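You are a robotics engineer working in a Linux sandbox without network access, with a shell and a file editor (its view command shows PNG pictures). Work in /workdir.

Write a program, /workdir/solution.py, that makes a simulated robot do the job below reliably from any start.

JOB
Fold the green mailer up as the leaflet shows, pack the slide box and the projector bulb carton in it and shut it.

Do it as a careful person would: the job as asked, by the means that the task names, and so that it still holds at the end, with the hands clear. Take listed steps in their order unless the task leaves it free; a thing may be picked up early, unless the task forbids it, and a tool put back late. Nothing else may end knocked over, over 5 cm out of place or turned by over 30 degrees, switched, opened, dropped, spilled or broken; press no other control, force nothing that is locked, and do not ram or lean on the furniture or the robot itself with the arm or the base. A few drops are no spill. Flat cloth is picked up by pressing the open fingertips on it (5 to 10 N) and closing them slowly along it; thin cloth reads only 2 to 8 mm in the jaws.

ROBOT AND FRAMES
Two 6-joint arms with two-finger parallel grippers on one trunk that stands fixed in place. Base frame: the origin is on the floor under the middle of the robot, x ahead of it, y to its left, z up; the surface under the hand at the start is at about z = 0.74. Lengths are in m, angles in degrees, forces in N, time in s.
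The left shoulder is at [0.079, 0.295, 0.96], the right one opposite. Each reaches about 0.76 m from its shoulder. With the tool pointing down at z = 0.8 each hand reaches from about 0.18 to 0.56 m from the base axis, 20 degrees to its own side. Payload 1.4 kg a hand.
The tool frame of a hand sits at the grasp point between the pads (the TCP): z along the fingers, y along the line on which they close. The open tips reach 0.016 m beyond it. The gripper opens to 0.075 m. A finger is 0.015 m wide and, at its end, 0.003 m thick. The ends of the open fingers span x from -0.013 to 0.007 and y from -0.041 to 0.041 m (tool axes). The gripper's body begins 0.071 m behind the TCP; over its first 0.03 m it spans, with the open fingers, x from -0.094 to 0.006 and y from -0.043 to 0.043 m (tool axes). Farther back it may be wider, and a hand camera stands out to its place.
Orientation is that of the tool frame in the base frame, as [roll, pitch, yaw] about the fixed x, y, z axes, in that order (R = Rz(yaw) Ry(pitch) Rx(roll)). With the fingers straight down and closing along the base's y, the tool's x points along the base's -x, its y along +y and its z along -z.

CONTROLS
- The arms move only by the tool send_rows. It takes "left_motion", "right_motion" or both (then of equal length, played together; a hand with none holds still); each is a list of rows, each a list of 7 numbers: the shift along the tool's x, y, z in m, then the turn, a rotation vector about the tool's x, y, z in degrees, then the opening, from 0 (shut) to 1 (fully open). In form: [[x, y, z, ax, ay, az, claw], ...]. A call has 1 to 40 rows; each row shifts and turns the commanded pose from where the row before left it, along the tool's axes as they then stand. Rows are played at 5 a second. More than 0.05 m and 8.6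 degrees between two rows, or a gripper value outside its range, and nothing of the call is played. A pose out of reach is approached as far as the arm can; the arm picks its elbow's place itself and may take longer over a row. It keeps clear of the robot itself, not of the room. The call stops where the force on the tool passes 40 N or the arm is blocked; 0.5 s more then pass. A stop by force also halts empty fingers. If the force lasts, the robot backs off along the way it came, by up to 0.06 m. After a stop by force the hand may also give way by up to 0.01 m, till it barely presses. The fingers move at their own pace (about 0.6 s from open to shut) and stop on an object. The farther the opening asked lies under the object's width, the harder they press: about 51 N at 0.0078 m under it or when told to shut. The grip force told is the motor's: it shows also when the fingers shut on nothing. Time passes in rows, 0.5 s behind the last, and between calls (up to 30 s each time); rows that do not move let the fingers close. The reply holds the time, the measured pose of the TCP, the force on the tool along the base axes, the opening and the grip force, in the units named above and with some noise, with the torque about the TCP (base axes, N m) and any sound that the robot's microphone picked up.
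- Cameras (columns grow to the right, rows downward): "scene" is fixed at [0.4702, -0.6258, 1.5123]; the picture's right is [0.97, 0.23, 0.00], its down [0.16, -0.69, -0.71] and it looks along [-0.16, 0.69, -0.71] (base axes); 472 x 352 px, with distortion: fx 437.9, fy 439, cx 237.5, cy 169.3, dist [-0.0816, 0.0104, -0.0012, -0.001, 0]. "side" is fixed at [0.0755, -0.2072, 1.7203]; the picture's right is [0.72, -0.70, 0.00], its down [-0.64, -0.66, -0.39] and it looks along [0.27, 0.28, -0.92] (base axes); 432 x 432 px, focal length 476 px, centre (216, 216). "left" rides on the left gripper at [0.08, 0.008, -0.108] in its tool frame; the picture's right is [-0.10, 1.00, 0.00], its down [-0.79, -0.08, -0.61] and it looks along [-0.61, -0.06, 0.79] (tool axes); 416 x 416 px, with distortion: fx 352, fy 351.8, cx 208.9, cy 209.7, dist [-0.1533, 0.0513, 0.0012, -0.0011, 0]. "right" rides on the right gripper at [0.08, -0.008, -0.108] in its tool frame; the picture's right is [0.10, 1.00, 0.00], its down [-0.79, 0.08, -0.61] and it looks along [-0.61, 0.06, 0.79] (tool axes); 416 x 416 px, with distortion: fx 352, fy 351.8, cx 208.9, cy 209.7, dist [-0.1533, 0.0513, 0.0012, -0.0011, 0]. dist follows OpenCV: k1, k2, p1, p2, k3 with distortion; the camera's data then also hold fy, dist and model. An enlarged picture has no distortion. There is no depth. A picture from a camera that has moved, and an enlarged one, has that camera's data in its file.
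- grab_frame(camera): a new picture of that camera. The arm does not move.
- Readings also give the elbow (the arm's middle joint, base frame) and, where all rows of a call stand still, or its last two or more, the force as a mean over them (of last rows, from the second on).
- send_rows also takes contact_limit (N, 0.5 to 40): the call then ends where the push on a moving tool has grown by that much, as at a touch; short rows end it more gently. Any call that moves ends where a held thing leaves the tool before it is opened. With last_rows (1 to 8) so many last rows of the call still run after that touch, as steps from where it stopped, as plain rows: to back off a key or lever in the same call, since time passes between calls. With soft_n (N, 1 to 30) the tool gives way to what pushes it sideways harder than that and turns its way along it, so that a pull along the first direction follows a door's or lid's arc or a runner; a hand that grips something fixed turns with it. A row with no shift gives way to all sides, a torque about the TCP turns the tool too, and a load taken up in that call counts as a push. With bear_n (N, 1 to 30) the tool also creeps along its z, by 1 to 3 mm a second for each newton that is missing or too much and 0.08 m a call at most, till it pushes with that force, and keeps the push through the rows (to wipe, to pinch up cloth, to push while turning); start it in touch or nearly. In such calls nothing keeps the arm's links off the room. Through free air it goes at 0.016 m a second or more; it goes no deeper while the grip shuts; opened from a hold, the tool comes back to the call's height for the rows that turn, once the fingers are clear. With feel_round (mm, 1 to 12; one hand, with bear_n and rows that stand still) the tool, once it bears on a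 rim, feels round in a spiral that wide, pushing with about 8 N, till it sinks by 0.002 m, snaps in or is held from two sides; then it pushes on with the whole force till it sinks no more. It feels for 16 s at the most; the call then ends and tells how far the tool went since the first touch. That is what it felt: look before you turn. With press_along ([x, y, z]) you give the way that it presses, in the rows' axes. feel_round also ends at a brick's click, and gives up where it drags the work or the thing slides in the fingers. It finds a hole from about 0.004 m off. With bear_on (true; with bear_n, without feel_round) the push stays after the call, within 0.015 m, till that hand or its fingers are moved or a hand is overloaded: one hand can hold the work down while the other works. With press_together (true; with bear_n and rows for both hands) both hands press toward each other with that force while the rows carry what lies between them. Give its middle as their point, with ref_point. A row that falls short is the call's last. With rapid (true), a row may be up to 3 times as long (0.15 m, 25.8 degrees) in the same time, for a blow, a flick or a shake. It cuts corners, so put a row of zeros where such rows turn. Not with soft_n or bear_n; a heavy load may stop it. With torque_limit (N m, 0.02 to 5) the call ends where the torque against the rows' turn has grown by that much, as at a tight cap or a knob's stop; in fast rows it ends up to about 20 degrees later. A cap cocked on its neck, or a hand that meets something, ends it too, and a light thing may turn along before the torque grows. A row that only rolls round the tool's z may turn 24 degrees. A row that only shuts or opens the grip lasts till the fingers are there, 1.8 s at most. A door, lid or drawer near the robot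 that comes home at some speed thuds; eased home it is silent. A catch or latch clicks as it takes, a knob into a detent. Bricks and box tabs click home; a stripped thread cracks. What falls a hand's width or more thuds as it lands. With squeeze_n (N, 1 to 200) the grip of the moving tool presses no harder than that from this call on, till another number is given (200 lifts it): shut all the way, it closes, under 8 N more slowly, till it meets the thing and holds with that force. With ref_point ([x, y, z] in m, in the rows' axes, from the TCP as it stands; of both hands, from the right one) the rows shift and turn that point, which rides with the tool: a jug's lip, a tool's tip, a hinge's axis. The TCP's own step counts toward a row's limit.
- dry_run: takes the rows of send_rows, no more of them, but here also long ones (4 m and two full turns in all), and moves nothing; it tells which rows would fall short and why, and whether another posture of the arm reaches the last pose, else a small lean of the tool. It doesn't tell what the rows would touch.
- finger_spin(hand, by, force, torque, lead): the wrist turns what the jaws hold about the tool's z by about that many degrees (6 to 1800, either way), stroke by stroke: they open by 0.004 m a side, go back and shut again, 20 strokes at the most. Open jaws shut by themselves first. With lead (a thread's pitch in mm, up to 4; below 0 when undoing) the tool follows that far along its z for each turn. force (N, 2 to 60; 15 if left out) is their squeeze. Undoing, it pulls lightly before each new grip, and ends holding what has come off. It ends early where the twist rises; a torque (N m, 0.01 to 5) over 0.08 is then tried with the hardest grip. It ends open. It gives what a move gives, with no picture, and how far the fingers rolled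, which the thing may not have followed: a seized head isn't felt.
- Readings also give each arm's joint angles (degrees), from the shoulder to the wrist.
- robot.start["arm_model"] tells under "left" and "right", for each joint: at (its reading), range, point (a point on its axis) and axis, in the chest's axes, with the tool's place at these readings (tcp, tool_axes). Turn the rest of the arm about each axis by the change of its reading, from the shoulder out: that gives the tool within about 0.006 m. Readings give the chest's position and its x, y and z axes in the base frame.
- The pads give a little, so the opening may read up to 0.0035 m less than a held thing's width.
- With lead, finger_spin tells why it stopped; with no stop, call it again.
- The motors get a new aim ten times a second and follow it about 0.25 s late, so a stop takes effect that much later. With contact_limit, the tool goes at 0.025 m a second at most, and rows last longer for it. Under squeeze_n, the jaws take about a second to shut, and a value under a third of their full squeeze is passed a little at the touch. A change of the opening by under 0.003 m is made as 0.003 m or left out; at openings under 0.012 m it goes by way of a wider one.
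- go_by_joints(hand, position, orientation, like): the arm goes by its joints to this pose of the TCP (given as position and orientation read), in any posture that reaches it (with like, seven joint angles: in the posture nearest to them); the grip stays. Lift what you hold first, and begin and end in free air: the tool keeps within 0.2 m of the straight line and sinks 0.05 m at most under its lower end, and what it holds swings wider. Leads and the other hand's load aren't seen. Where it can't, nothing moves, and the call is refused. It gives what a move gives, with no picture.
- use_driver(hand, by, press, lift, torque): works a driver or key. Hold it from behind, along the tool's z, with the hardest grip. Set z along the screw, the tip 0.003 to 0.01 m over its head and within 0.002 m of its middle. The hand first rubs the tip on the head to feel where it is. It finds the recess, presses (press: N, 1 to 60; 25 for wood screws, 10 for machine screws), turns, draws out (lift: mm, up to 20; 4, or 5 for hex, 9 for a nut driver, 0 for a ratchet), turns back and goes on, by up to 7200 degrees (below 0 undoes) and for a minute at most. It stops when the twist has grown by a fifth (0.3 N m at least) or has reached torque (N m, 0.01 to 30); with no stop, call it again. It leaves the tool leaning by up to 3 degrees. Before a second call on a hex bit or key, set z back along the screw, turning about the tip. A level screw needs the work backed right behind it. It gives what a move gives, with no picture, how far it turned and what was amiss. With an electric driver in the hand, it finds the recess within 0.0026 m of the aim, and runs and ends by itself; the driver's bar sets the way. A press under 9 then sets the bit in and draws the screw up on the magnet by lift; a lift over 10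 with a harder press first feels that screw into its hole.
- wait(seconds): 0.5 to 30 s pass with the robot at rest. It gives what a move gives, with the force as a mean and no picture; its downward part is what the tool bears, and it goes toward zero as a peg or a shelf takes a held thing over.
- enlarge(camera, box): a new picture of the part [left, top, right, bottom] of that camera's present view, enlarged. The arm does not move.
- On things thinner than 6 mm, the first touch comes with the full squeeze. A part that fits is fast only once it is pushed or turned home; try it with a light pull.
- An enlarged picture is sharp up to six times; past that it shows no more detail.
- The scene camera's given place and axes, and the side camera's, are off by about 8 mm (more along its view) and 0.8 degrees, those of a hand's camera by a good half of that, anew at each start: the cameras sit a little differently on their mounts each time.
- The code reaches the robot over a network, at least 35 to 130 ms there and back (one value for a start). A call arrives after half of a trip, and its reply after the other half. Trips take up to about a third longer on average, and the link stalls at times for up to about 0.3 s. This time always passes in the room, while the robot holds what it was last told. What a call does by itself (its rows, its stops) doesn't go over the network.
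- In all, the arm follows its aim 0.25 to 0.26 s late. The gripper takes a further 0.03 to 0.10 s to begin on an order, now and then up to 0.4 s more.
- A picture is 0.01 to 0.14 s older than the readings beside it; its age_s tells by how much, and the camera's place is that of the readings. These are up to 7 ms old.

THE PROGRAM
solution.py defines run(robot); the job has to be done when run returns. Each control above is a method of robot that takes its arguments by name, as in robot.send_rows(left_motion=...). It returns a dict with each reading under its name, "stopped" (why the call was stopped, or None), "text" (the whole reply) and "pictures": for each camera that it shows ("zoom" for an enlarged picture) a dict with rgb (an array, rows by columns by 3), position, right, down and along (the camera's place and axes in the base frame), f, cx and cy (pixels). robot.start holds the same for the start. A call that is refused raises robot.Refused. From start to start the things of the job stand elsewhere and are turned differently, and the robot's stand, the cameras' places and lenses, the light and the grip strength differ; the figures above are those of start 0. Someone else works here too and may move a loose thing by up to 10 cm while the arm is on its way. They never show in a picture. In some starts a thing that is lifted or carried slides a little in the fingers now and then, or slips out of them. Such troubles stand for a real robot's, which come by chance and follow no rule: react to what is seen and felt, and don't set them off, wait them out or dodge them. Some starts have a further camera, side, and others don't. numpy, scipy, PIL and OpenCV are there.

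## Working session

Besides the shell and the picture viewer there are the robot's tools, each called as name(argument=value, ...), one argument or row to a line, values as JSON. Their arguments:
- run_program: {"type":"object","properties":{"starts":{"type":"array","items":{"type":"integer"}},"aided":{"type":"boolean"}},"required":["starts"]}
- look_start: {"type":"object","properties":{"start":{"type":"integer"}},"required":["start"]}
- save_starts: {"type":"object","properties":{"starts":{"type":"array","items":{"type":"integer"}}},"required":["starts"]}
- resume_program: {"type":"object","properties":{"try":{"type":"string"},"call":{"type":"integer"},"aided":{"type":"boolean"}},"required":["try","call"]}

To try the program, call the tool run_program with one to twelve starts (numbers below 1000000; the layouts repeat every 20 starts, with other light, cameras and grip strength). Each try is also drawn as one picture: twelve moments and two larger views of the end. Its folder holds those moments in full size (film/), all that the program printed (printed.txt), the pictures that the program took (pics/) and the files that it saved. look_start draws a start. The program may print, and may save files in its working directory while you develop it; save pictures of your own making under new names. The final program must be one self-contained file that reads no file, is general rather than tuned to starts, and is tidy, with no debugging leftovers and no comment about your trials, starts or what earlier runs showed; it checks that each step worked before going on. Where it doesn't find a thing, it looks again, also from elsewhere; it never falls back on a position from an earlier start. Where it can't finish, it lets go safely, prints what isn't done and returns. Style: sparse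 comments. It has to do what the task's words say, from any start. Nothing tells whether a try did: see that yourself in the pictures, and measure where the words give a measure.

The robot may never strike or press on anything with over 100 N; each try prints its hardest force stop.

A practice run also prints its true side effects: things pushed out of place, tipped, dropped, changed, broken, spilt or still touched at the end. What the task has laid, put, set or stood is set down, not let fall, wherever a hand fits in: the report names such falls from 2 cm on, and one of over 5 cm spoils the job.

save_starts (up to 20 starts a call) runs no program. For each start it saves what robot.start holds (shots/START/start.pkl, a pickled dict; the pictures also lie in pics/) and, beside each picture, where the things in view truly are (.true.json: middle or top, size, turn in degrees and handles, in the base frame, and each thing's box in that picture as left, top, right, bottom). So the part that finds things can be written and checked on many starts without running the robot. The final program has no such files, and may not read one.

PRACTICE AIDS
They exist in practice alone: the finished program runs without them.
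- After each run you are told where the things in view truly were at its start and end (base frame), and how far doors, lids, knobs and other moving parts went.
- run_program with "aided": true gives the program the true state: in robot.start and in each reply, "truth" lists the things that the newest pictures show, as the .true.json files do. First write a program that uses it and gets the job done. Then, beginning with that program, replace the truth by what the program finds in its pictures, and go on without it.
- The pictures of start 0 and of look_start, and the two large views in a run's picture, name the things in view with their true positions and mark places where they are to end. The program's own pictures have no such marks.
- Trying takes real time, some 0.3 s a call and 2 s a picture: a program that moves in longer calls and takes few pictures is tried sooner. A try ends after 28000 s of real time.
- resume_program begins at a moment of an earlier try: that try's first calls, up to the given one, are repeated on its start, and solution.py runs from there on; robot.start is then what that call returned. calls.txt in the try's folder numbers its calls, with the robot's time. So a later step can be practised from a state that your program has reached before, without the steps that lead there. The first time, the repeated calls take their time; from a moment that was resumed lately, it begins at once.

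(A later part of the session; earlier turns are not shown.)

```bash
cd /workdir && cat src/job.py
```

```text
def pad(gap):
    """The inner corner of the outer finger's tip, as a point of a left hand."""
    return np.array([0, gap / 2, 0.016])


def behind(end, degrees, r, v, off):
    """The point off mm outside the back wall (end 1) or the front wall (end -1), r from its crease."""
    c, s = np.cos(np.radians(degrees)), np.sin(np.radians(degrees))
    return np.array([end * (51.7 + r * c + off * s), v, r * s - off * c])


def fold_force(end, degrees, r, rest=0.0, down=0.0):
    """What it takes to hold a wall there, plus a share of that toward the crease."""
    a = np.radians(degrees)
    force = 4.7 * np.clip(degrees - rest, 0, 0.45 * degrees + 3) / r
    return force * np.array([-end * (np.sin(a) + down * np.cos(a)), 0, np.cos(a) - down * np.sin(a)])


def lid_pose(degrees):
    return panel_poses(np.eye(4), {"back": 89.5, "lid": degrees})["lid"]


def side_creases(side):
    return [f"{side} {part}" for part in ("outer", "top", "inner")]


def slack(goal):
    goal.push = np.zeros(3)
    return goal


TRAY, BOX = station(0.39), station(0.365)
REST = placed((280, 420, 960), lean(0, 0, X))
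TOUR = ((15, 90, -120, -40, -20, 240), (0, -20, 110, -60, -20, 260), (15, 40, 110, 60, 80, 330), (45, -20, -10, 20, 60, 320),
        (45, -40, -100, -40, 80, 240), (65, -10, -80, -60, 40, 320), (65, -10, -90, -20, 40, 310), (55, 0, -40, 40, -20, 330),
        (50, 10, -50, 40, 20, 310), (10, 90, 50, 60, 80, 280), (0, -10, -70, 0, 60, 240), (35, -40, -100, -40, -60, 220))
# The hand's tilt, bearing and roll while a flap of the lid is at 0, 30, 90, 120, 150 and 170 degrees.
TUCK_POSTURES = ((50, 50, 45, 42, 40, 40), (-8, -4, 14, 35, 58, 70), (0, 0, 20, 60, 120, 150))
WING_POSTURES = ((58, 58, 58, 58, 62, 64), (-12, -7, 14, 24, 42, 54), (-5, -15, 0, 0, 0, 0))


class Job:
    def __init__(self, robot):
        self.robot, self.arms = robot, Arms(robot)
        self.eyes = Eyes(robot, self.arms)
        self.frame = self.home = np.eye(4)
        self.angle = dict.fromkeys(CREASES, 0.0)
        self.item, self.loose = {}, []

    def goal(self, side, T, gap=None, push=(0, 0, 0), tip=TIP):
        """A goal given for the left hand in the mailer's frame; the right hand takes its mirror image."""
        flip = np.array([1, 1 if side == "left" else -1, 1])
        return Goal(self.frame @ sided(side, T), gap, self.frame[:3, :3] @ (flip * push), flip * tip)

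    def point(self, side, p, R, gap=None, push=(0, 0, 0), tip=TIP):
        return self.goal(side, placed(p, R, tip), gap, push, tip)

    def where(self, side, tip=TIP):
        """Where a point of the hand is, in mm and as a left hand would have it."""
        return 1000 * at(sided(side, inv(self.frame) @ self.arms[side].true()), tip)

    def move(self, side, *goals, **options):
        self.arms.go({side: list(goals)}, **options)

    def press(self, side, force=18):
        """Bears down where the hand is, as hard as its soft wrist allows."""
        a = self.arms[side]
        give = np.degrees(np.abs(a.torques(a.aim_q, np.r_[Z, np.cross(a.aim[:3, :3] @ TIP, Z)])[1] / STIFF)).max()
        self.move(side, Goal(push=-Z * min(force, 10 / give)))

    def hold(self, side, u, v, R, gap=0.06, force=18):
        self.unload(side)
        self.move(side, self.point(side, (u, v, 45), R, gap), self.point(side, (u, v, 14), R), step=0.025)
        self.move(side, self.point(side, (u, v, 2), R), step=0.004)
        self.press(side, force)

    def pinch(self, side, force):
        self.move(side, Goal(gap=0), rest=6, squeeze_n=force)
        log('pinched', side)
        if self.arms[side].opening < 0.0008:
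            raise Trouble("the fingers have missed the card")

    def against(self, side, goals, **options):
        """Moves one hand while the other, which holds the mailer, takes up its push."""
        holder, braces = self.arms[other(side)], []
        for g in goals:
            level = g.push * [1, 1, 0]
            braces.append(Goal(push=holder.push[2] * Z - 0.7 * level, twist=-0.7 * np.cross(at(g.T, g.tip) - at(holder.aim, TIP), level)[2]))
        self.arms.go({side: goals, holder.side: braces}, **options)

    def rise(self, side, height=0.05):
        a = self.arms[side]
        self.move(side, Goal(a.aim, push=np.zeros(3)), Goal(pose(Z * height) @ a.aim))

    def holds(self, side):
        return self.arms[side].push.any()

    def unload(self, side, height=0.035):
        if self.holds(side):
            self.rise(side, height)

    def withdraw(self):
        """Sets down what the hands carry, lets go of what they hold or push, and takes them back the way they came."""
        for s, a in self.arms.arm.items():
            if a.taken is not None:
                with suppress(Trouble):
                    self.travel(s, pose(0.012 * Z) @ a.taken, height=0.84)
                    self.put(s, a.taken)
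            here = np.argmin([np.linalg.norm(misfit(T, a.true()) * np.repeat((1, 0.002), 3)) for T in a.trail])
            with suppress(Trouble):
                self.move(s, *[Goal(T, push=0 * Z) for T in a.trail[here::-1]])
            with suppress(Trouble):
                self.move(s, Goal(gap=a.opening + 0.008, push=0 * Z), rest=3, squeeze_n=200)
                self.move(s, Goal(a.aim @ pose(-0.06 * Z)), step=0.015)
            with suppress(Trouble):
                self.retire(s)

    @contextmanager
    def attempt(self, doubt={}):
        """If the step inside goes wrong, the hands are drawn back and the mailer is looked at anew."""
        try:
            yield
        except Trouble as trouble:
            print(f"Drawing back, as {trouble}.")
            self.withdraw()
            self.locate(doubt)

    def insist(self, step, least, tries=4):
        """Repeats a step till the creases in least are seen to stay folded that far."""
        for attempt in range(tries + 1):
            short = [c for c in least if self.angle[c] < least[c]]
            if not short:
                return
            if attempt == tries:
                raise Trouble(f"the crease '{short[0]}' does not stay folded")
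            with self.attempt(dict.fromkeys(least, (0, 120))):
                step(attempt)

    def slide(self, target):
        """One stroke of two fingertips that slide the mailer toward the target. They creep ahead of it on the way."""
        flanks = mm((0, 135, 0), (0, -135, 0))
        share = min(1, 0.125 / np.linalg.norm(at(target, flanks) - at(self.frame, flanks), axis=1).max())
        goal, beyond = (blend(self.frame, target, share * gain) for gain in (1, 1.33))
        strokes = {}
        for s, sign in zip(SIDES, (1, -1)):
            for spot in mm((-15, 135, 1), (20, 125, 1), (35, 110, 1), (70, 102, 1)) * (1, sign, 1):
                spot = spot - (at(inv(goal) @ beyond, spot) - spot) / 2
                strokes[s] = at(self.frame, spot), at(beyond, spot)
                if min(p[0] for p in strokes[s]) > 0.235:
                    break

        def both(end, up=0.0, down=0.0, pull=0.0):
            return {s: Goal(pose(p[end] + up * Z) @ sided(s, placed((0, 0, 0), lean(15, 0, X))), 0, pull * unit(p[1] - p[0]) - down * Z) for s, p in strokes.items()}

        for s, g in both(0, 0.02).items():
            self.travel(s, g.T, 0, 0.8)
        self.arms.go(both(0, 0.002), step=0.005)
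        self.arms.go(both(0, 0, 7))
        with suppress(Trouble):
            self.arms.go({s: [g, both(1, 0, 7, 3)[s]] for s, g in both(0, 0, 7, 3).items()}, step=0.012, rest=1)
            for _ in range(3):
                lag = {s: (strokes[s][1] - at(self.arms[s].true(), TIP)) * [1, 1, 0] for s in SIDES}
                log('lag ' + ' '.join(f3(lag[s][:2]) + f3(self.arms[s].force, 1) for s in SIDES))
                if max(map(np.linalg.norm, lag.values())) < 0.005:
                    break
                self.arms.go({s: Goal(pose(np.clip(0.8 * lag[s], -0.012, 0.012)) @ self.arms[s].aim) for s in SIDES}, step=0.006, rest=1)
        self.arms.go({s: Goal(pose((at(a.true(), TIP) - at(a.aim, TIP)) * [1, 1, 0]) @ a.aim, push=-4 * Z) for s, a in self.arms.arm.items()})
        self.arms.go({s: [Goal(push=0 * Z), Goal(pose(0.035 * Z) @ a.aim)] for s, a in self.arms.arm.items()})
        self.frame = goal
        self.see()

    def lies(self, target, leeway=1.0):
        return np.abs(misfit(target, self.frame)[[0, 1, 5]] / (0.008, 0.01, 2.5)).max() < leeway

    def drag(self, target, leeway=1.0):
        """Slides the mailer to the target, unless it is there within the leeway."""
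        for attempt in range(8):
            if self.lies(target, max(1, attempt / 3) if attempt else leeway):
                return
            with self.attempt():
                self.slide(target)
        raise Trouble("the mailer does not slide into place")

    def pry(self, side, u, v, inward, degrees, margin=4):
        """Lifts a flat flap. One fingertip stands beyond its crease, the other pad grips its edge, and the hand rocks over."""
        way = -1 if inward @ X > 0.5 else 1
        axis, upright = np.cross(Z, inward), axes(-Z, -way * inward)
        R, toe = rot(axis, -3) @ upright, pad(way * FULL)
        start = np.array([u, v, -1.5]) - margin * inward
        foot = start + 75 * inward + 3 * Z
        self.move(side, self.point(side, start + 40 * Z, R, FULL, tip=toe), self.point(side, start + 10 * Z, R, tip=toe))

        def rocked(a):
            return self.point(side, foot, rot(axis, a) @ upright, 0.045, -21 * Z, pad(-way * (FULL - margin / 1000)))

        with suppress(Trouble):
            planted = self.point(side, start + 55 * inward + 2.5 * Z, R, push=-24 * Z, tip=pad(-way * 0.035))
            self.move(side, self.point(side, start, R, tip=toe), planted, step=0.004)
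            self.move(side, Goal(gap=0.045), rocked(1), turn=0.5, squeeze_n=8)
            log('pry1', side)
            self.move(side, rocked(4), rocked(degrees), turn=7, rest=8, squeeze_n=14)
            log('pry2', side)
        a = self.arms[side]
        self.move(side, Goal(gap=a.opening + 0.005, push=0 * Z), Goal(pose(0.03 * Z) @ a.aim), squeeze_n=200)

    def reaches(self, side, *poses):
        return all(self.arms[side].solve(pose(Z * lift) @ T)[1] > 4 for T in poses for lift in (0, 0.05))

    def grasp(self, side, places, steep=False):
        return next((G for G in grasps(steep) if self.reaches(side, *(T @ G for T in places))), None)

    def travel(self, side, T, gap=None, height=0.86):
        """Goes up, across and down to T."""
        self.unload(side)
        a = self.arms[side]
        self.move(side, *[Goal(P, gap) for P in (*a.raised(a.aim, height), *a.raised(T, height), T)])

    def spot_item(self, name, near):
        """Takes a close look whether the item is about there, and notes its pose if so."""
        views = self.eyes.look(at(near, ring(name, 0)), 0.5, 26)
        score, T = match_label(views, name, near)
        log_item(views, name, near, T, score)
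        if score > 0.55:
            self.item[name] = T
        return score > 0.55

    def make_way(self, side):
        self.move(side, self.point(side, (-30, 230, 130), lean(15, 10)))

    def viewpoints(self, sides):
        """Yields once as the hands are, and then from each of a few other places."""
        yield
        for y in (260, 400, 120):
            for side in sides:
                self.retire(other(side))
                self.travel(side, sided(side, placed((280, y, 970), lean(0, 18))), 0)
                self.arms.wait(0.5)
                yield

    def find(self, name):
        """Looks for an item where it was, and then all over the table."""
        if name in self.item and self.spot_item(name, self.item[name]):
            return
        order = 1 if name == "slide box" else -1
        for _ in self.viewpoints(SIDES[::order]):
            for half in TABLE_HALVES[::order]:
                if any(self.spot_item(name, T) for T in candidates(self.eyes.look(half, 0.15), name)[:3]):
                    return
        raise Trouble(f"the {name} is not found")

    def pick(self, name, plan):
        """Takes an item up. The plan gives the hand, the grasp and the place to go to for the pose that the item has."""
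        width = SIZE[name][1]
        for _ in range(6):
            side, G, place = plan(self.item[name])
            was = self.item[name]
            self.travel(side, pose(0.045 * Z) @ was @ G, min(FULL, width + 0.024))
            over = self.arms[side].aim
            self.find(name)
            moved = misfit(was, self.item[name])
            if np.linalg.norm(moved[:2]) > 0.012 or abs(moved[5]) > 10 or not np.allclose(self.arms[side].aim, over):
                continue
            T = self.item[name] @ G
            self.move(side, Goal(pose(0.03 * Z) @ T), Goal(T), step=0.01)
            self.move(side, Goal(gap=0), rest=7, squeeze_n=20)
            log('picked', side)
            if abs(self.arms[side].opening - width) < 0.005:
                self.arms[side].taken = T
                return side, G, place
            self.move(side, Goal(gap=FULL), Goal(pose(0.08 * Z) @ T), rest=1, squeeze_n=200)
            self.find(name)
        raise Trouble(f"the {name} cannot be picked up")

    def put(self, side, T):
        a = self.arms[side]
        self.move(side, Goal(T, push=-2 * Z), step=0.004, rest=2)
        log('put', side)
        a.taken = None
        self.move(side, Goal(gap=a.opening + 0.006, push=0 * Z), rest=3, squeeze_n=200)

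    def parking(self, name, T, needed, wanted):
        """A hand, a grasp and a place for the item at T: off the ground that is needed, and if it can be off that wanted later."""
        side = "left" if T[1, 3] > 0 else "right"
        others = [footprint(n, P, 0.02) for n, P in self.item.items() if n != name]
        for ground in (Ground(needed + wanted + others), Ground(needed + others)):
            for place in spots(side):
                if ground.around(footprint(name, place)) > 0.014:
                    for spot in (place, place @ pose(R=rot(Z, 180))):
                        G = self.grasp(side, [T, spot])
                        if G is not None:
                            return side, G, spot
        raise Trouble(f"there is no place for the {name}")

    def clear(self, name, needed, wanted=()):
        """Takes an item off the ground that is needed; if no more ground is wanted, to where it is easy to take."""
        for _ in range(4):
            T = self.item[name]
            handy = wanted or self.grasp("left" if T[1, 3] > 0 else "right", [T], steep=True) is not None
            if handy and Ground(needed).around(footprint(name, T)) > 0.008:
                return True
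            with self.attempt():
                side, G, spot = self.pick(name, lambda T: self.parking(name, T, needed, list(wanted)))
                self.travel(side, pose(0.012 * Z) @ spot @ G, height=0.775)
                self.put(side, spot @ G)
                self.move(side, Goal(pose(0.07 * Z) @ spot @ G))
                self.item[name] = spot
< truncated lines 309-686 >
...        if attempt:
                self.arms.go({sweeper: inside((-10, -72, 5), 40, 10), side: self.presser(side, 69, (0, -6))})
                self.move(side, self.presser(side, 70), self.presser(side, 90), self.presser(side, 110, v=130))
                self.see()
                self.move(side, self.point(side, (-10, 110, 70), lean(42, 24), 0), self.point(side, (-10, 90, 22), lean(42, 24)), step=0.015)
            self.clamp(side)
            if not self.arms.clicks and self.angle["back"] < 87:
                self.prop_back(side)
            self.seat(side)
            if self.arms.clicks:
                break
        self.arms.go({sweeper: inside((-10, -68, 9), 41), side: self.presser(side, 68, (-3.5, -14), 77)}, rest=2)
        log('pressed', side)
        self.move(sweeper, inside((-13, -55, 25), 40), inside((-18, -10, 80), 35), step=0.012)
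        log('out', sweeper)
        self.move(sweeper, inside((-18, 50, 110), 25), inside((-20, 150, 120), 25))
        self.rise(side, 0.05)
        self.move(side, self.point(side, (-20, 150, 120), lean(25, 20)))
        self.angle.update({f"{side} front ear": 90, f"{side} back ear": 90, **dict(zip(side_creases(side), (90, 86, 93)))})
        far_ears = [f"{sweeper} {wall} ear" for wall in ("back", "front") if self.angle[sweeper + " outer"] < 80]
        self.locate({side + " outer": (40, 92), **dict.fromkeys(far_ears, (30, 110))})

    def side_wall(self, side):
        """Rolls a side wall. It is done when its tab has clicked and it stands with the hands off."""
        outer, top, inner = side_creases(side)
        self.turn_ears(side)
        for attempt in range(4):
            with self.attempt({outer: (0, 92)}):
                if self.angle[outer] < 80:
                    if attempt:
                        self.watch(side)
                        self.angle[inner] = 5
                        self.see({outer: (0, 80), top: (0, 120)})
                    self.arms.clicks = 0
                    self.bring(other(side), 1.5)
                    if self.angle["back"] < 78:
                        self.prop_back(side)
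                    self.raise_flap(side)
                self.sweep_in(side)
                self.latch(side)
            if self.angle[outer] >= 80 and self.arms.clicks:
                return
        if self.angle[outer] < 80:
            raise Trouble(f"the {side} wall does not stay rolled")
        print(f"The {side} wall stands, but its tab was not heard to click.")

    def left_wall(self):
        self.side_wall("left")

    def right_wall(self):
        self.side_wall("right")
        self.angle.update(front=89.5, back=90)
        self.loose = []

    def in_box(self, name, floor):
        """Whether the item is seen lying in the box, if need be from above."""
        place = self.frame @ pose(mm(4, 0, 0) + floor * Z, rot(Z, 90))
        found = self.spot_item(name, place)
        for side in SIDES:
            if not found:
                beside, above = (self.point(side, (-40, v, 135), lean(0, 0, X), FULL) for v in (215, 90))
                self.move(side, beside, above, rest=2)
                found = self.spot_item(name, place)
                self.move(side, beside)
        return found

    def lay_in(self, name, floor):
        """Sets an item down in the box, with the hand tipped back a little to stay off the lid."""
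        def spot(yaw, u=7, v=0, z=0):
            return self.frame @ pose(mm(u, v, z + 3) + floor * Z, rot(Y, -5) @ rot(Z, yaw))

        def plan(T):
            side = "left" if T[1, 3] > self.frame[1, 3] else "right"
            self.make_way(other(side))
            for G in grasps(True) + grasps():
                for yaw in (90, -90):
                    if self.reaches(side, T @ G, spot(yaw) @ G):
                        return side, G, yaw
            raise Trouble(f"the {name} is out of reach")

        def through(*places, step):
            self.move(side, *[Goal(spot(yaw, *p) @ G) for p in places], step=step)

        side, G, yaw = self.pick(name, plan)
        sign, over, low = (1 if side == "left" else -1), 80 - 1000 * floor, 22 - 1000 * floor
        beside = spot(yaw, -45, sign * 245, low)
        unturned = pose(beside[:3, 3], self.item[name][:3, :3])
        self.travel(side, (unturned if self.reaches(side, unturned @ G) else beside) @ G, height=0.772)
        through((-45, sign * 235, low), step=0.025)
        self.see()
        through((-35, sign * 190, low + 5), (-30, sign * 160, over), (-30, sign * 30, over), (-12, 0, over), (-10, 0, over - 25), step=0.025)
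        through((5, 0, 10), step=0.012)
        self.put(side, spot(yaw) @ G)
        through((5, 0, 15), step=0.005)
        through((-10, 0, over - 20), (-25, 0, over + 10), (-30, sign * 200, over + 20), step=0.02)
        self.see()

    def stow(self, name, floor):
        for attempt in range(6):
            with self.attempt():
                self.shift(SIDES[attempt % 2], 3.5)
                if attempt and self.in_box(name, floor):
                    return
                if attempt:
                    self.find(name)
                if attempt == 5 or Ground([rectangle(self.frame, mm(-55, -85), mm(55, 85))]).around(footprint(name, self.item[name])) == 0:
                    break
                self.lay_in(name, floor)
        raise Trouble(f"the {name} does not lie in the box")

    def pack(self):
        self.stow("slide box", HALF)
        self.stow("bulb carton", HALF + SIZE["slide box"][2])

    def bring(self, side, leeway=1.0):
        """Takes the box by its front wall, slides it to its place and keeps hold of it."""
        a = self.arms[side]
        if not self.holds(side):
            self.make_way(other(side))
            self.pinch_front(side)
        for attempt in range(4):
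            if self.lies(BOX, leeway + attempt / 2):
                return
            self.move(side, Goal(push=unit(BOX[:3, 3] - self.frame[:3, 3]) - Z), Goal(BOX @ inv(self.frame) @ a.true()), step=0.012, turn=3, rest=2)
            self.press(side, 8)
            self.frame, a.trail = BOX, [a.aim]
            self.see()
        raise Trouble("the box does not slide into place")

    def let_go(self, side, back=0.07, tilt=12):
        if self.holds(side):
            a = self.arms[side]
            self.move(side, Goal(gap=0.02, push=0 * Z), rest=2, squeeze_n=200)
            T = about(at(a.aim, TIP), self.frame[:3, 1], -tilt) @ a.aim
            self.move(side, Goal(T), Goal(T @ pose(-back * Z)))

    def shift(self, side, leeway=1.0):
        """Sees to it that the box is in its place, and that this hand is off it."""
        if not self.lies(BOX, leeway):
            self.bring(side)
        self.let_go(side)

    def pinch_lid(self, side):
        R = aimed(55, 0, -90)
        self.move(side, self.point(side, (-10, 190, 170), aimed(40, 10, -45), 0.03), *[self.point(side, (53, 48, 125) - d * R[:, 2], R) for d in (100, 0)])
        self.pinch(side, 50)
        self.press(side, 5)
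        self.see()

    def overfold(self, side, name, spot, table, asked, force, give=0.0):
        """Bends a flap of the lid far over with a fingertip at that spot of the blank, so that it springs back to about square.
        The lid may give by so many degrees meanwhile."""
        def finger(a, shift=(0, 0, 0), give=0.0):
            T = panel_poses(np.eye(4), {"back": 89.5, "lid": np.interp(a, (0, 25, 70, 110), (0, give, give, 0)), name: a})[name]
            R = aimed(*(np.interp(a, (0, 30, 90, 120, 150, 170), k) for k in table))
            return self.point(side, 1000 * at(T, mm(*spot, -5)) + shift, R, 0, np.interp(a, (-10, 10), (0, force)) * T[:3, 2])

        self.move(side, finger(-15, (-50, 150, 30)), finger(-15, (0, 100, 20)), finger(-15))
        for part in np.array_split(np.linspace(-10, asked, asked // 9), 4):
            self.against(side, [finger(a, give=give) for a in part])
            log(f'over {part[-1]:.0f}', side)
        self.arms.wait(2)
        self.against(side, [slack(finger(a)) for a in np.linspace(asked, 0.4 * asked, 11)[1:]] + [slack(finger(0.37 * asked, (-10, 110, 30)))])

    def look_at_wing(self, side):
        """From above and in line with it, as from the side a wing is green on green."""
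        R = rot(Z, 30) @ lean(0, 14)
        way = [self.point(side, (-30, 175, 170), aimed(30, 15)), self.point(side, (-38, 125, 200), R)]
        self.move(side, *way, self.point(side, (-35, 92, 200), R), rest=2)
        self.angle[f"{side} wing"] = 97
        self.see({f"{side} wing": (0, 130), "lid": (-15, 25)})
        self.move(side, *way[::-1])

    def tuck(self, attempt):
        if not self.holds("right"):
            self.shift("right", 1.5)
            self.pinch_lid("right")
        self.overfold("left", "tuck", (216.5 + 46, 5), TUCK_POSTURES, 102 + 4 * attempt, 4.4, 5)
        self.see({"tuck": (0, 130)})

    def left_wing(self, attempt):
        if not self.holds("right"):
            self.pinch_lid("right")
        self.overfold("left", "left wing", (116.7 + 50, 72 + 38), WING_POSTURES, 175, 2.8)
        self.look_at_wing("left")

    def right_wing(self, attempt):
        self.bring("left")
        self.overfold("right", "left wing", (116.7 + 50, 72 + 38), WING_POSTURES, 175, 2.8, 10 if self.angle["right wing"] < 20 else 3)
        self.look_at_wing("right")

    def lid_flaps(self):
        self.insist(self.tuck, {"tuck": 45})
        self.insist(self.left_wing, {"left wing": 88})
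        self.let_go("right", 0.1, 0)
        self.insist(self.right_wing, {"right wing": 88}, 5)
        with self.attempt():
            self.shift("left")

    def lay_lid(self):
        """Two fingertips grip the lid and the tuck across their crease, which keeps the tuck bent in. They turn with the lid
        till the tuck is behind the front wall. Returns the spot where the one on the lid has got to.
        A lid that has sprung back half way has its tuck pushed square to its face, against a finger behind the box."""
        def fork(lid, bend, force=4.8, off=0.0, up=0.0, square=False):
            P = panel_poses(np.eye(4), {"back": 89.5, "lid": lid, "tuck": bend})
            along, _, normal = P["lid"][:3, :3].T
            q = 1000 * at(P["tuck"], mm(216.5 + np.interp(bend, (60, 105), (37, 33)), 8, -1.5))
            R = rot(Y, min(26 - lid - 0.53 * (bend - 116), 25 - 0.4 * lid)) @ lean(38, 0, X)
            thrust = P["tuck"][:3, 2] if square else 0.1 * X - Z
            gap = (off + 1.5 + (q - 1000 * at(P["lid"], mm(216.5, 0, 0))) @ normal) / -(R[:, 1] @ normal) / 1000
            return self.point("left", q + up * along, R, gap, force * thrust, pad(-gap) + mm(5, 0, 0))

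        first, R, bend = self.angle["lid"], lean(38, 0, X), 118
        approach = [self.point("left", (-80, 70, 180), R), self.point("left", (-60, 40, 222), R), fork(first, 60, 0, 8, 38), fork(first, 60, 0, 8, 10)]
        if first > 20:
            backing = [self.point("right", p, aimed(65, -4), 0, (0, 0, 0)) for p in ((72, 160, 70), (70, 0, 38), (60, 0, 38))]
            self.move("right", *backing, step=0.02)
            self.move("left", *approach)
            for k in ((first + 2, 62, 0.5), (60, 72, 2.5), (68, 86, 4), (66, 97, 5), (56, 106, 5.5), (46, 113, 5.5)):
                self.against("left", [fork(*k, 8, square=True)], step=0.005, turn=3)
                log(f'push {k}', "left")
            self.against("left", [fork(46, bend)], step=0.005, turn=3)
            self.move("right", *backing[::-1], step=0.02)
            self.watch("right")
        else:
            self.move("left", *approach)
            self.move("left", fork(first, 82, 2.5, 8), fork(first + 2, 104, 4.8, 6), fork(first + 5, 110, 5, 3), step=0.005, rest=2)
        log('engaged', "left")
        for lid in [46] if first > 20 else np.linspace(first + 8, 45, 3):
            for _ in range(3):
                self.move("left", fork(lid, bend), step=0.006, turn=3, rest=3)
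                log(f'lid {lid:.0f} {bend:.0f}', "left")
                self.angle["tuck"] = 116
                self.see({"lid": (-10, 70), "tuck": (68, 124)})
                if self.angle["tuck"] + np.clip(self.angle["lid"] - 46, 0, 6) > 111 or bend > 135:
                    break
                bend += 7
        self.move("left", *[fork(lid, bend) for lid in (52, 58, 65)], step=0.006, turn=3, rest=2)
        log('laid', "left")
        self.angle["tuck"] = 106
        self.see({"lid": (40, 92), "tuck": (58, 106)})
        return at(inv(lid_pose(self.angle["lid"])), self.where("left", pad(self.arms["left"].opening)) / 1000)[:2]

    def shut(self):
        """Lays the lid over, unless the tuck is behind the front wall already, and presses it home with one fingertip."""
        def thumb(a, force, gap=FULL, up=0):
            return self.point("left", 1000 * at(lid_pose(a), (*spot, -HALF)) + up * Z, lean(12, 0, X), gap, -force * Z, pad(gap))

        if self.angle["lid"] > 64 or self.angle["lid"] > 55 and self.angle["tuck"] > 90:
            spot = mm(171, 8)
            self.travel("left", thumb(self.angle["lid"], 0, up=15).T, FULL, 0.88)
        else:
            spot = self.lay_lid()
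            if self.angle["lid"] + self.angle["tuck"] < 163:
                raise Trouble("the tuck may have missed the box")
            self.move("left", thumb(self.angle["lid"], 6, self.arms["left"].opening), thumb(self.angle["lid"] + 2, 6), step=0.006, turn=4, rest=2)
        self.see({"lid": (40, 92)})
        self.move("left", thumb(84, 6), thumb(91, 10), step=0.006, rest=2)
        self.angle["tuck"] = 90
        log('lid', "left")
        self.move("left", thumb(90, 0), step=0.001)
        self.rise("left", 0.06)

    def close(self):
        """Only a lid with its tuck inside stays down when the hand has left it."""
        self.watch("right")
        for _ in range(3):
            with self.attempt({"lid": (0, 92)}):
                self.shut()
            self.watch(*SIDES)
            self.arms.wait(3)
            self.locate({"lid": (0, 92), "tuck": (40, 106)})
            if self.angle["lid"] > 86:
                return self.retire(*SIDES)
        raise Trouble("the lid does not stay shut")


STEPS = (("find the blank", Job.survey), ("make room", Job.square), ("lift the back wall", Job.raise_back), ("fold the back wall", Job.back_wall),
         ("fold the front wall", Job.front_wall), ("turn the ears in", Job.ears), ("roll the left wall", Job.left_wall),
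         ("roll the right wall", Job.right_wall), ("pack the slide box and the bulb carton", Job.pack),
         ("fold the tuck and the wings", Job.lid_flaps), ("shut the lid", Job.close))


def run(robot):
    job = Job(robot)
    for k, (what, step) in enumerate(STEPS):
        try:
            step(job)
        except Exception as trouble:
            print(f"Stopped, as {trouble}. Not done: {'; '.join(left for left, _ in STEPS[k:])}.")
            with suppress(Exception):
                job.withdraw()
            return
        print(f"Done: {what}.")
```

```bash
cd /workdir && sed -n 309,500p src/job.py
```

```text
            self.find(name)
        return False

    def retire(self, *sides):
        """Takes the hands out of the way, to where their cameras overlook the table."""
        self.arms.go({s: [Goal(T) for T in (*self.arms[s].raised(self.arms[s].aim, 0.9), sided(s, REST))] for s in sides}, step=0.045, turn=8, rest=2)

    def tour(self, side):
        """Pictures of the blank from the hand's camera, in many postures."""
        centre = np.clip(at(self.frame, mm(60, 0, 0)), (0.35, -0.09, 0), (0.41, 0.09, 1))
        mount, views = self.eyes.mount["left"], []
        for *posture, x, y, distance in TOUR:
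            R = aimed(*posture)
            T = pose(centre) @ sided(side, pose(mm(x, y, 0) - R @ at(mount, mm(0, 0, distance)), R))
            try:
                self.move(side, Goal(T), step=0.045, turn=8, rest=2)
                views.append(self.eyes.grab(side))
            except Trouble:
                pass
        self.move(side, Goal(pose([0.3, 0, 0.95]) @ sided(side, pose(0.25 * Y, lean(0)))), step=0.045, turn=8)
        self.retire(side)
        return views

    def survey(self):
        """Finds the blank, and uses it to learn where the arms and the cameras truly are."""
        self.retire(*SIDES)
        for _ in range(4):
            views = [self.eyes.grab(name) for name in self.eyes.lens]
            self.frame = scan(greenness(views), faces(self.angle, 0.022), station(0.33), 0.25, 70, 14)
            points = at(self.frame, 1.2 * RIM)
            views = [self.eyes.zoom(name, points) for name in self.eyes.fixed] + self.tour("left") + self.tour("right")
            views += [self.eyes.zoom(name, points) for name in self.eyes.fixed]
            views = [v for v in views if self.eyes.align(v, self.frame, 0.07)]
            if min(sum(v.name == s for v in views) for s in SIDES) < 7:
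                continue
            self.frame, misfits = self.eyes.calibrate(views, self.frame)
            log_survey(views, misfits)
            for s in SIDES:
                self.arms[s].resync()
            if np.sort(misfits)[-2] < 2.5:
                return
        raise Trouble("the mailer is not found")

    def see(self, doubt={}):
        """Looks where the mailer is and how it is folded. The creases in doubt may be anywhere in their ranges."""
        extremes = [faces({**self.angle, **{c: span[k] for c, span in doubt.items()}}, 0.02) for k in (0, 1)]
        views = self.eyes.look(at(self.frame, np.vstack(extremes)))
        if views:
            frame, angle, share = track(views, self.frame, self.angle, doubt, self.loose)
            log_see(views, frame, angle, doubt, share)
            if share < 0.35:
                raise Trouble("the mailer is not where it should be")
            self.frame, self.angle = pose([*frame[:2, 3], TABLE + HALF], rot(Z, swing(X, frame[:3, 0], Z))), angle

    def locate(self, doubt={}):
        """Looks for the mailer where it was, and then all round."""
        with suppress(Trouble):
            return self.see(doubt)
        for _ in self.viewpoints(SIDES):
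            views = [self.eyes.grab(name) for name in self.eyes.lens]
            self.frame = scan(greenness(views), faces(self.angle, 0.016), self.frame, 0.16, 45, 14)
            with suppress(Trouble):
                return self.see(doubt)
        raise Trouble("the mailer is not found")

    def watch(self, *sides):
        """Takes the hands to where their cameras see the mailer from the side."""
        self.arms.go({s: self.point(s, (-10, 215, 120), lean(30, 0, X), FULL) for s in sides}, rest=2)

    def square(self):
        """Clears the table and slides the blank in front of the robot, little farther out than it has reached so far."""
        for name in SIZE:
            self.find(name)
        self.home = station(np.clip(at(self.frame, RIM)[:, 0].max() + 0.008 - LENGTH, 0.27, 0.305))
        cleared = {name: self.clear(name, sweep(self.frame, self.home), ELBOW_ROOM) for name in SIZE}
        self.locate()
        self.drag(self.home)
        for name in SIZE:
            if not cleared[name]:
                self.find(name)
            if not self.clear(name, ELBOW_ROOM):
                raise Trouble(f"the {name} stays in the way")

    def lift_back(self):
        """A finger slips under the ear and lifts the back wall, as far as the holding hand leaves it room."""
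        gap, room = 0.06, self.frame[0, 3] > 0.29
        tip, most, stiff = pad(gap), 107 if room else 70, 2 * (self.angle["back"] < 12)
        deep = 62 if stiff else 66

        def finger(a, v=deep):
            R = aimed(np.interp(a, (70, 120), (81, 71)), np.interp(a, (70, 100), (5, -2)), np.clip(a - 42, 0, 70))
            return self.point("left", behind(1, a, 55, v, 2), R, gap, fold_force(1, a, 55, 15) + np.interp(a, (35, 70), (stiff, 0)) * Z, tip)

        def wedge(p, tilt=69, push=(0, 0, 0)):
            return self.point("left", p, aimed(tilt, 5), gap, push, tip)

        self.move("left", self.point("left", (70, 165, 70), aimed(30, 25), gap, tip=tip), wedge((95, 150, 25)))
        self.hold("right", *((-24, 45) if room else (268 - 1000 * self.frame[0, 3], 22)), lean(42, 0, X), 0.05)
        self.move("left", wedge((95, 142, 1)), wedge((95, 140, 1), push=(0, 0, -1.5)), wedge((95, 100, 1), push=(0, -1.5, -1.5)), step=0.005)
        self.against("left", [wedge((95, 88, 1), push=(0, -2.5, -1.5)), wedge((95, deep, 1), push=(0, -4, -1))], step=0.004, rest=3)
        log('wedged', 'left')
        self.against("left", [wedge((96, deep, 10), 72, (0, -2, 2)), finger(27)], turn=3)
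        log('under', 'left')
        self.against("left", [finger(a) for a in np.linspace(34, most, most // 10)])
        self.arms.wait(8)
        log('raised', 'left')
        self.against("left", [slack(finger(*k)) for k in ((0.75 * most, 70), (0.6 * most, 74), (0.47 * most, 78), (0.47 * most, 150))])
        self.rise("right", 0.03)
        self.move("left", self.point("left", (60, 200, 120), aimed(45, -20)))
        self.see({"back": (0, 90), "left back ear": (0, 70)})

    def raise_back(self):
        def lifted():
            return at(panel_poses(np.eye(4), self.angle)["left back ear"], mm(95, 127, 0))[2]

        def step(attempt):
            self.drag(station(0.305) if self.angle["back"] > 20 else self.home, 1.8)
            if lifted() < 0.008:
                self.watch("right")
                self.travel("left", self.point("left", (80, 94, 60), lean(0)).T, FULL, 0.8)
                self.pry("left", 80, 127, -Y, 25)
                self.see({"left back ear": (0, 50)})
            if lifted() > 0.006:
                self.lift_back()

        self.loose = ["back"]
        self.insist(step, {"back": 44}, 8)

    def over_back(self, attempt):
        """Pinches an ear, whose crease passes the turn on to the wall, and bends the wall as far over as it goes."""
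        if attempt:
            self.see({"left back ear": (0, 70)})
        self.drag(station(0.32), 4.5)
        first, asked, wider = self.angle["back"], 146, 0.0007 * max(0, self.angle["left back ear"] - 20)
        ear = np.clip(self.angle["left back ear"], np.interp(first, (44, 56), (7, 2)), 20)

        def grip(a, away=0, gap=None, down=0.0, ear=ear):
            T, flatter = (panel_poses(np.eye(4), {"back": a, "left back ear": e})["left back ear"] for e in (ear, min(ear, 8)))
            R = flatter[:3, :3] @ axes(rot(Z, -57) @ -Y, Z)
            return self.point("left", 1000 * at(T, mm(85, 106, 0)) - away * R[:, 2], R, gap, (0, 0, -down))

        def bent(a, down, ear=0.0):
            return grip(a, down=down, ear=np.interp(a, (62, 90, 127, 160), (ear, 0, 0, -30)))

        self.move("right", self.point("right", (-10, 170, 70), lean(42, 0, X), 0.07))
        self.move("left", *[Goal(grip(first, away).T @ pose(wider / 2 * Y), 0.028 + wider) for away in (75, 35, 0)], grip(first, 0, 0.028), step=0.02)
        self.pinch("left", 50)
        self.frame = station(0.34) @ pose(R=rot(Z, -2))
        self.angle.update({"back": max(first, 62), "left back ear": ear})
        self.move("left", grip(self.angle["back"], down=0.3), step=0.008, turn=3, rest=2)
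        self.see()
        self.hold("right", -10, 155, lean(42, 0, X), 0.07)
        self.move("left", *[bent(a, np.interp(a, (55, 110), (2.5, 6)), ear) for a in np.linspace(self.angle["back"], asked, 15)], rest=2)
        self.angle["left back ear"] = 0
        for _ in range(3):
            log(f'over {asked:.0f}', 'left')
            self.see({"back": (100, 150)})
            if self.angle["back"] > 141:
                break
            asked += min(7, 145 - self.angle["back"])
            self.move("left", bent(asked, 7), turn=3, rest=2)
        self.arms.wait(12)
        self.move("left", *[bent(a, np.interp(a, (90, 130), (0.5, 5))) for a in np.linspace(asked, 86, 10)])
        self.move("left", Goal(gap=0.028, push=0 * Z), rest=3, squeeze_n=200)
        self.move("left", grip(84, 60, ear=0), self.point("left", (30, 200, 120), aimed(40)))
        self.rise("right", 0.06)
        self.see({"back": (20, 100)})

    def back_wall(self):
        self.insist(self.over_back, {"back": 77}, 3)

    def pry_front(self, attempt):
        self.drag(TRAY, 2 if attempt else 1)
        self.move("right", self.point("right", (-10, 170, 80), lean(40, 0, X)))
        self.pry("left", -116.3 + self.angle["front"] / 8, 66, X, 29)
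        self.see({"front": (0, 50)})

    def over_front(self, attempt):
        """A fingertip bends the front wall as far over as it goes. It pushes near the holding hand, so as not to turn the mailer."""
        def finger(a):
            flank = np.radians(max(a, 76))
            p = behind(-1, a, 64.6, -70, 5) + 12 * np.array([np.cos(flank), 0, -np.sin(flank)])
            force = fold_force(-1, a, 55, 10, np.interp(a, (10, 50, 80), (1.5, 0.7, 0.3)))
            return self.point("left", np.maximum(p, (-200, -100, 6)), lean(35, 21, X), 0, force)

        self.drag(TRAY, 2.5)
        self.hold("right", -10, 150, lean(42, 0, X), 0.07)
        first, asked = self.angle["front"], 156 + 6 * attempt
        self.travel("left", pose(mm(-12, 0, 20)) @ finger(first).T, 0, 0.83)
        self.move("left", Goal(pose(-0.012 * X) @ finger(first).T), step=0.004)
        self.against("left", [finger(a) for a in np.linspace(first, asked, 2 + int((asked - first) / 7))])
        log('fold', 'left')
```

```bash
cd /workdir && sed -n 500,690p src/job.py
```

```text
        log('fold', 'left')
        self.arms.wait(14)
        self.against("left", [slack(finger(a)) for a in np.linspace(asked, 65, 5)[1:]])
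        self.see({"front": (20, 100)})
        self.rise("left", 0.06)

    def front_wall(self):
        self.insist(self.pry_front, {"front": 15}, 7)
        self.loose = ["back", "front"]
        self.insist(self.over_front, {"front": 77}, 3)

    def ear(self, side, wall):
        """Turns an ear in and presses it against its wall, so that it springs back to about square.
        Only the fingertip touches it, low down, as the wall would give otherwise."""
        (end, off), name = (1, 5) if wall == "back" else (-1, -10), f"left {wall} ear"
        tilts, yaws = ((-5, -5, 0, 19), (45, 55, 75, 75)) if wall == "back" else ((12, 12, 3, -10), (70,) * 4)

        def finger(a, shift=(0, 0, 0)):
            T = panel_poses(np.eye(4), {wall: 78, name: a})[name]
            tilt, yaw = (np.interp(a, (0, 45, 100, 160), k) for k in (tilts, yaws))
            p = np.maximum(1000 * at(T, mm(end * 69, 112, -6)), (-99, 0, 15)) + shift
            force = np.interp(a, (-10, 10, 50, 80, 170), (0, 3, 3, 1.8, 1.8))
            return self.point(side, p, rot(X, -37) @ rot(Y, -tilt) @ rot(Z, yaw) @ lean(0), 0, force * T[:3, 2])

        self.move(side, finger(-25, (0, 75, 80)), finger(-25, (off, 42, 28)))
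        self.move(side, finger(-25, (off, 0, 0)), finger(-20), step=0.015)
        self.against(side, [finger(a) for a in np.linspace(-10, 175, 21)])
        log('ear', side)
        self.arms.wait(2)
        self.against(side, [slack(finger(a)) for a in np.linspace(175, 70, 12)[1:]] + [slack(finger(65, (0, 65, 85)))])
        self.see({f"{side} {wall} ear": (0, 130), wall: (50, 90)})

    def turn_ears(self, side):
        """The other hand stands in the box, where its fingers also keep the walls from passing upright."""
        holder, R = other(side), lean(15, 0, X)

        def step(attempt):
            if not self.holds(holder):
                self.shift(holder, 2)
                self.make_way(side)
                self.rise(holder, max(0, 0.84 - self.arms[holder].aim[2, 3]))
                self.move(holder, self.point(holder, (-5, 120, 100), R, 0.05), self.point(holder, (0, 45, 90), R))
                self.hold(holder, 0, 45, R, FULL)
                self.see()
            self.ear(side, wall)

        for wall in ("back", "front"):
            self.insist(step, {f"{side} {wall} ear": 80}, 3)
        self.unload(holder, 0.09)

    def ears(self):
        self.unload("right", 0.09)
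        for side in SIDES[::-1]:
            self.turn_ears(side)

    def pinch_front(self, side):
        """Takes the front wall between the pads and holds it upright."""
        def grip(a, up=0, gap=None, push=0, back=0):
            R = rot(Y, a - 90 - back) @ lean(24, 0, X)
            return self.point(side, behind(-1, a, 44, 48, 0) - up * R[:, 2], R, gap, (0, 0, -push))

        first = self.angle["front"]
        back = np.clip(first - 72, 0, 17)
        self.move(side, grip(first, 65, 0.04, back=back), grip(first, back=back), grip(first, back=back / 6))
        self.pinch(side, 30)
        self.move(side, grip(first, push=4), grip(89, push=8), turn=4)
        self.angle["front"] = 89
        self.see()

    def prop_back(self, side):
        def finger(a, v=69, off=4, f=0):
            return self.point(side, behind(1, a, 48, v, off), aimed(77, 9), 0, (-f, 0, 0))

        clear, first = self.point(side, (10, 165, 90), lean(42, 18), 0), min(78, self.angle["back"] - 2)
        self.move(side, clear, finger(first, 150, 12), finger(first, off=10), step=0.02)
        self.move(side, finger(90, f=2), step=0.004, rest=4)
        self.move(side, finger(76, off=6), step=0.004)
        self.move(side, finger(76, 150, 12), clear, step=0.02)
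        self.see({"back": (60, 92)})

    def raise_flap(self, side):
        """A finger stands the side flap up and bends it over the ears. To let it under a flat flap, the holder tips the mailer.
        A flap that is creased already is pushed up by its outer wall; if it is bent far, with the second finger over its top."""
        holder, (outer, top, inner) = other(side), side_creases(side)
        level, bear, sign = self.arms[holder].aim, self.arms[holder].push[2] * Z, 1 if side == "left" else -1
        bend = self.angle[top] + self.angle[inner]

        def arc(centre, a, r, force, out=42, near=24):
            c, s = np.cos(np.radians(a)), np.sin(np.radians(a))
            return self.point(side, (-30, centre[0] + r * c, centre[1] + r * s), lean(out, near), 0, (0, -s * force, c * force))

        def lifting(a, r):
            return arc((83.3, 0), a, r, np.interp(a, (3, 25), (0, 130 / r)), np.interp(a, (20, 70), (52, 42)), np.interp(a, (10, 50), (10, 24)))

        def astride(a, away=0, down=0):
            R, wall = lean(min(70, 132 - a), np.interp(a, (55, 85), (10, 22))), rot(X, a)
            p = (-30, 83.3, 0) + wall @ (0, 57, -1.5) - away * R[:, 2]
            return self.point(side, p, R, 0.022, 2.3 * (away == 0) * wall[:, 2] - down * Z, pad(0.022))

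        self.move(side, self.point(side, (-30, 238, 70), lean(52, 10), 0))
        if bend < 22:
            tipped = about(at(self.frame, mm(0, -sign * 83.3, 0)), self.frame[:3, 0], 6.5 * sign) @ level
            self.arms.go({holder: Goal(tipped, push=-Z), side: lifting(2.5, 150)}, step=0.015, turn=2, rest=2)
            self.move(side, lifting(3, 123), step=0.01)
            self.arms.go({holder: Goal(level, push=bear), side: lifting(5, 121)}, step=0.008, turn=2)
            self.angle.update({c: max(5, self.angle[c]) for c in (outer, top, inner)})
            self.see({outer: (0, self.angle[outer] + 15)})
            self.against(side, [lifting(a + bend / 2, 118) for a in range(15, 90, 10)])
        elif bend < 52:
            self.move(side, lifting(3, 130), slack(lifting(8, 62)), step=0.015)
            self.against(side, [lifting(a, 55) for a in range(20, 91, 10)] + [lifting(90, 76)])
        else:
            first = max(30, self.angle[outer] - 5)
            self.move(side, astride(first, 60), astride(first, 15), step=0.015)
            self.against(side, [astride(a) for a in np.linspace(first, 90, 6)] + [astride(90, down=5)], step=0.008)
            log('astride', side)
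        if bend < 52:
            self.against(side, [arc((83.3, 65), a, 51, 2) for a in np.linspace(90 + bend, 165, 6)])
            self.angle.update({top: 72, inner: 12})
        self.angle[outer] = 90
        self.see({outer: (0, 100), top: (0, 130)})
        if self.angle[outer] < 70 or self.angle[top] < 45:
            raise Trouble(f"the {side} flap has not come up")

    def sweep_in(self, side):
        """The other hand takes the flap over and sweeps the inner wall down, with the first one behind the outer wall or astride it."""
        sweeper, (outer, top, inner), R = other(side), side_creases(side), lean(42, 24)
        astride = int(self.holds(side) and self.arms[side].gap > 0)
        droop = np.radians(np.clip(self.angle[outer] + self.angle[top] + self.angle[inner] - 180, -35, 40))
        v, z = 48 * np.cos(droop) - 75 - 65 * np.cos(np.radians(self.angle[outer])), 68 - 48 * np.sin(droop)

        def stroke(v, z, out, push, back):
            backing = self.point(side, (-10, 88, 40), R, 0, (0, -back - astride, -3 * astride))
            inside = self.point(sweeper, (-10, v, z), lean(out, 23), 0, (0, *push))
            self.arms.go({sweeper: inside, side: Goal(push=backing.push) if astride else backing}, step=0.012)
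            log('in', sweeper)

        if self.holds(sweeper):
            self.move(sweeper, Goal(gap=0.03, push=0 * Z), rest=2, squeeze_n=200)
            self.rise(sweeper, 0.075)
        self.move(sweeper, self.point(sweeper, (-20, 10, 120), lean(20, 23), 0), self.point(sweeper, (-3, -27, max(105, z + 24)), lean(20, 23)))
        self.move(sweeper, self.point(sweeper, (-3, v, min(z, 68)), lean(20, 23), 0, (0, 0, -2)), step=0.01)
        if not astride:
            self.move(side, self.point(side, (-30, 55, 100), R, 0), self.point(side, (-10, 108, 85), R), self.point(side, (-10, 96, 45), R), step=0.02)
        self.see({top: (40, 130)})
        stroke(-38, 44, 25, (-1, -2), 0)
        stroke(-50, 23, 30, (-1.5, -1), 1)
        stroke(-64, 11, 38, (-3, -1), 3)
        if astride:
            stroke(-72, 11, 40, (-6, 0), 5)
            stroke(-72, 5, 40, (-4, -10), 1)
            self.move(side, Goal(push=0 * Z), self.point(side, (-20, 105, 90), R), self.point(side, (-10, 110, 60), R, 0), self.point(side, (-10, 90, 22), R), step=0.015)

    def clamp(self, side):
        """The two hands squeeze the walls onto the ears. The one inside then draws its wall down and plants itself on the base."""
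        sweeper, R = other(side), lean(42, 24)
        for z, push, back in ((11, (-6, 0), 6), (11, (-10, 0), 10), (11, (-12, 0), 12), (5, (-8, -6), 8), (5, (-4, -10), 2)):
            self.arms.go({sweeper: self.point(sweeper, (-10, -72, z), lean(40, 24), 0, (0, *push)), side: self.point(side, (-10, 88, 22), R, 0, (0, -back, 0))}, step=0.012, rest=2)
            log('in', sweeper)
        self.move(side, Goal(push=0 * Z), self.point(side, (-10, 115, 70), R))
        self.angle.update({side + " top": 81, side + " inner": 95})
        self.see({side + " outer": (40, 92)})
        if self.angle[side + " outer"] < 75:
            raise Trouble(f"the {side} flap has sprung back")

    def presser(self, side, z, push=(0, 0), v=78, u=-12):
        return self.point(side, (u, v, z), lean(17, 24), 0.004, (0, *push))

    def seat(self, side):
        """Presses on the top strip while the other hand keeps the tab over its slot."""
        sweeper = other(side)
        self.move(side, self.presser(side, 110, v=130), self.presser(side, 85))
        self.move(side, self.presser(side, 71), self.presser(side, 69, (0, -6)), step=0.005, rest=2)
        for f, b, z, d in ((6, 4, 5, 4), (10, 5, 10, 0), (14, 5, 12, 0), (18, 5, 12, 0), (18, 1, 12, 0)):
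            if not self.arms.clicks:
                self.arms.go({sweeper: self.point(sweeper, (-8, -73, z), lean(42, 24), 0, (0, -b, -d)), side: self.presser(side, 69, (-0.5 * b, -f))}, rest=4)
                log(f'seat {f} {self.arms.clicks}', side)

    def latch(self, side):
        """Works the inner wall home till its tab is heard to click. The hand on top holds the box down while the other leaves it."""
        sweeper = other(side)

        def inside(p, out, down=0):
            return self.point(sweeper, p, lean(out, 24), 0, (0, 0, -down))

        for attempt in range(3):
            if attempt:
                self.arms.go({sweeper: inside((-10, -72, 5), 40, 10), side: self.presser(side, 69, (0, -6))})
                self.move(side, self.presser(side, 70), self.presser(side, 90), self.presser(side, 110, v=130))
                self.see()
                self.move(side, self.point(side, (-10, 110, 70), lean(42, 24), 0), self.point(side, (-10, 90, 22), lean(42, 24)), step=0.015)
```

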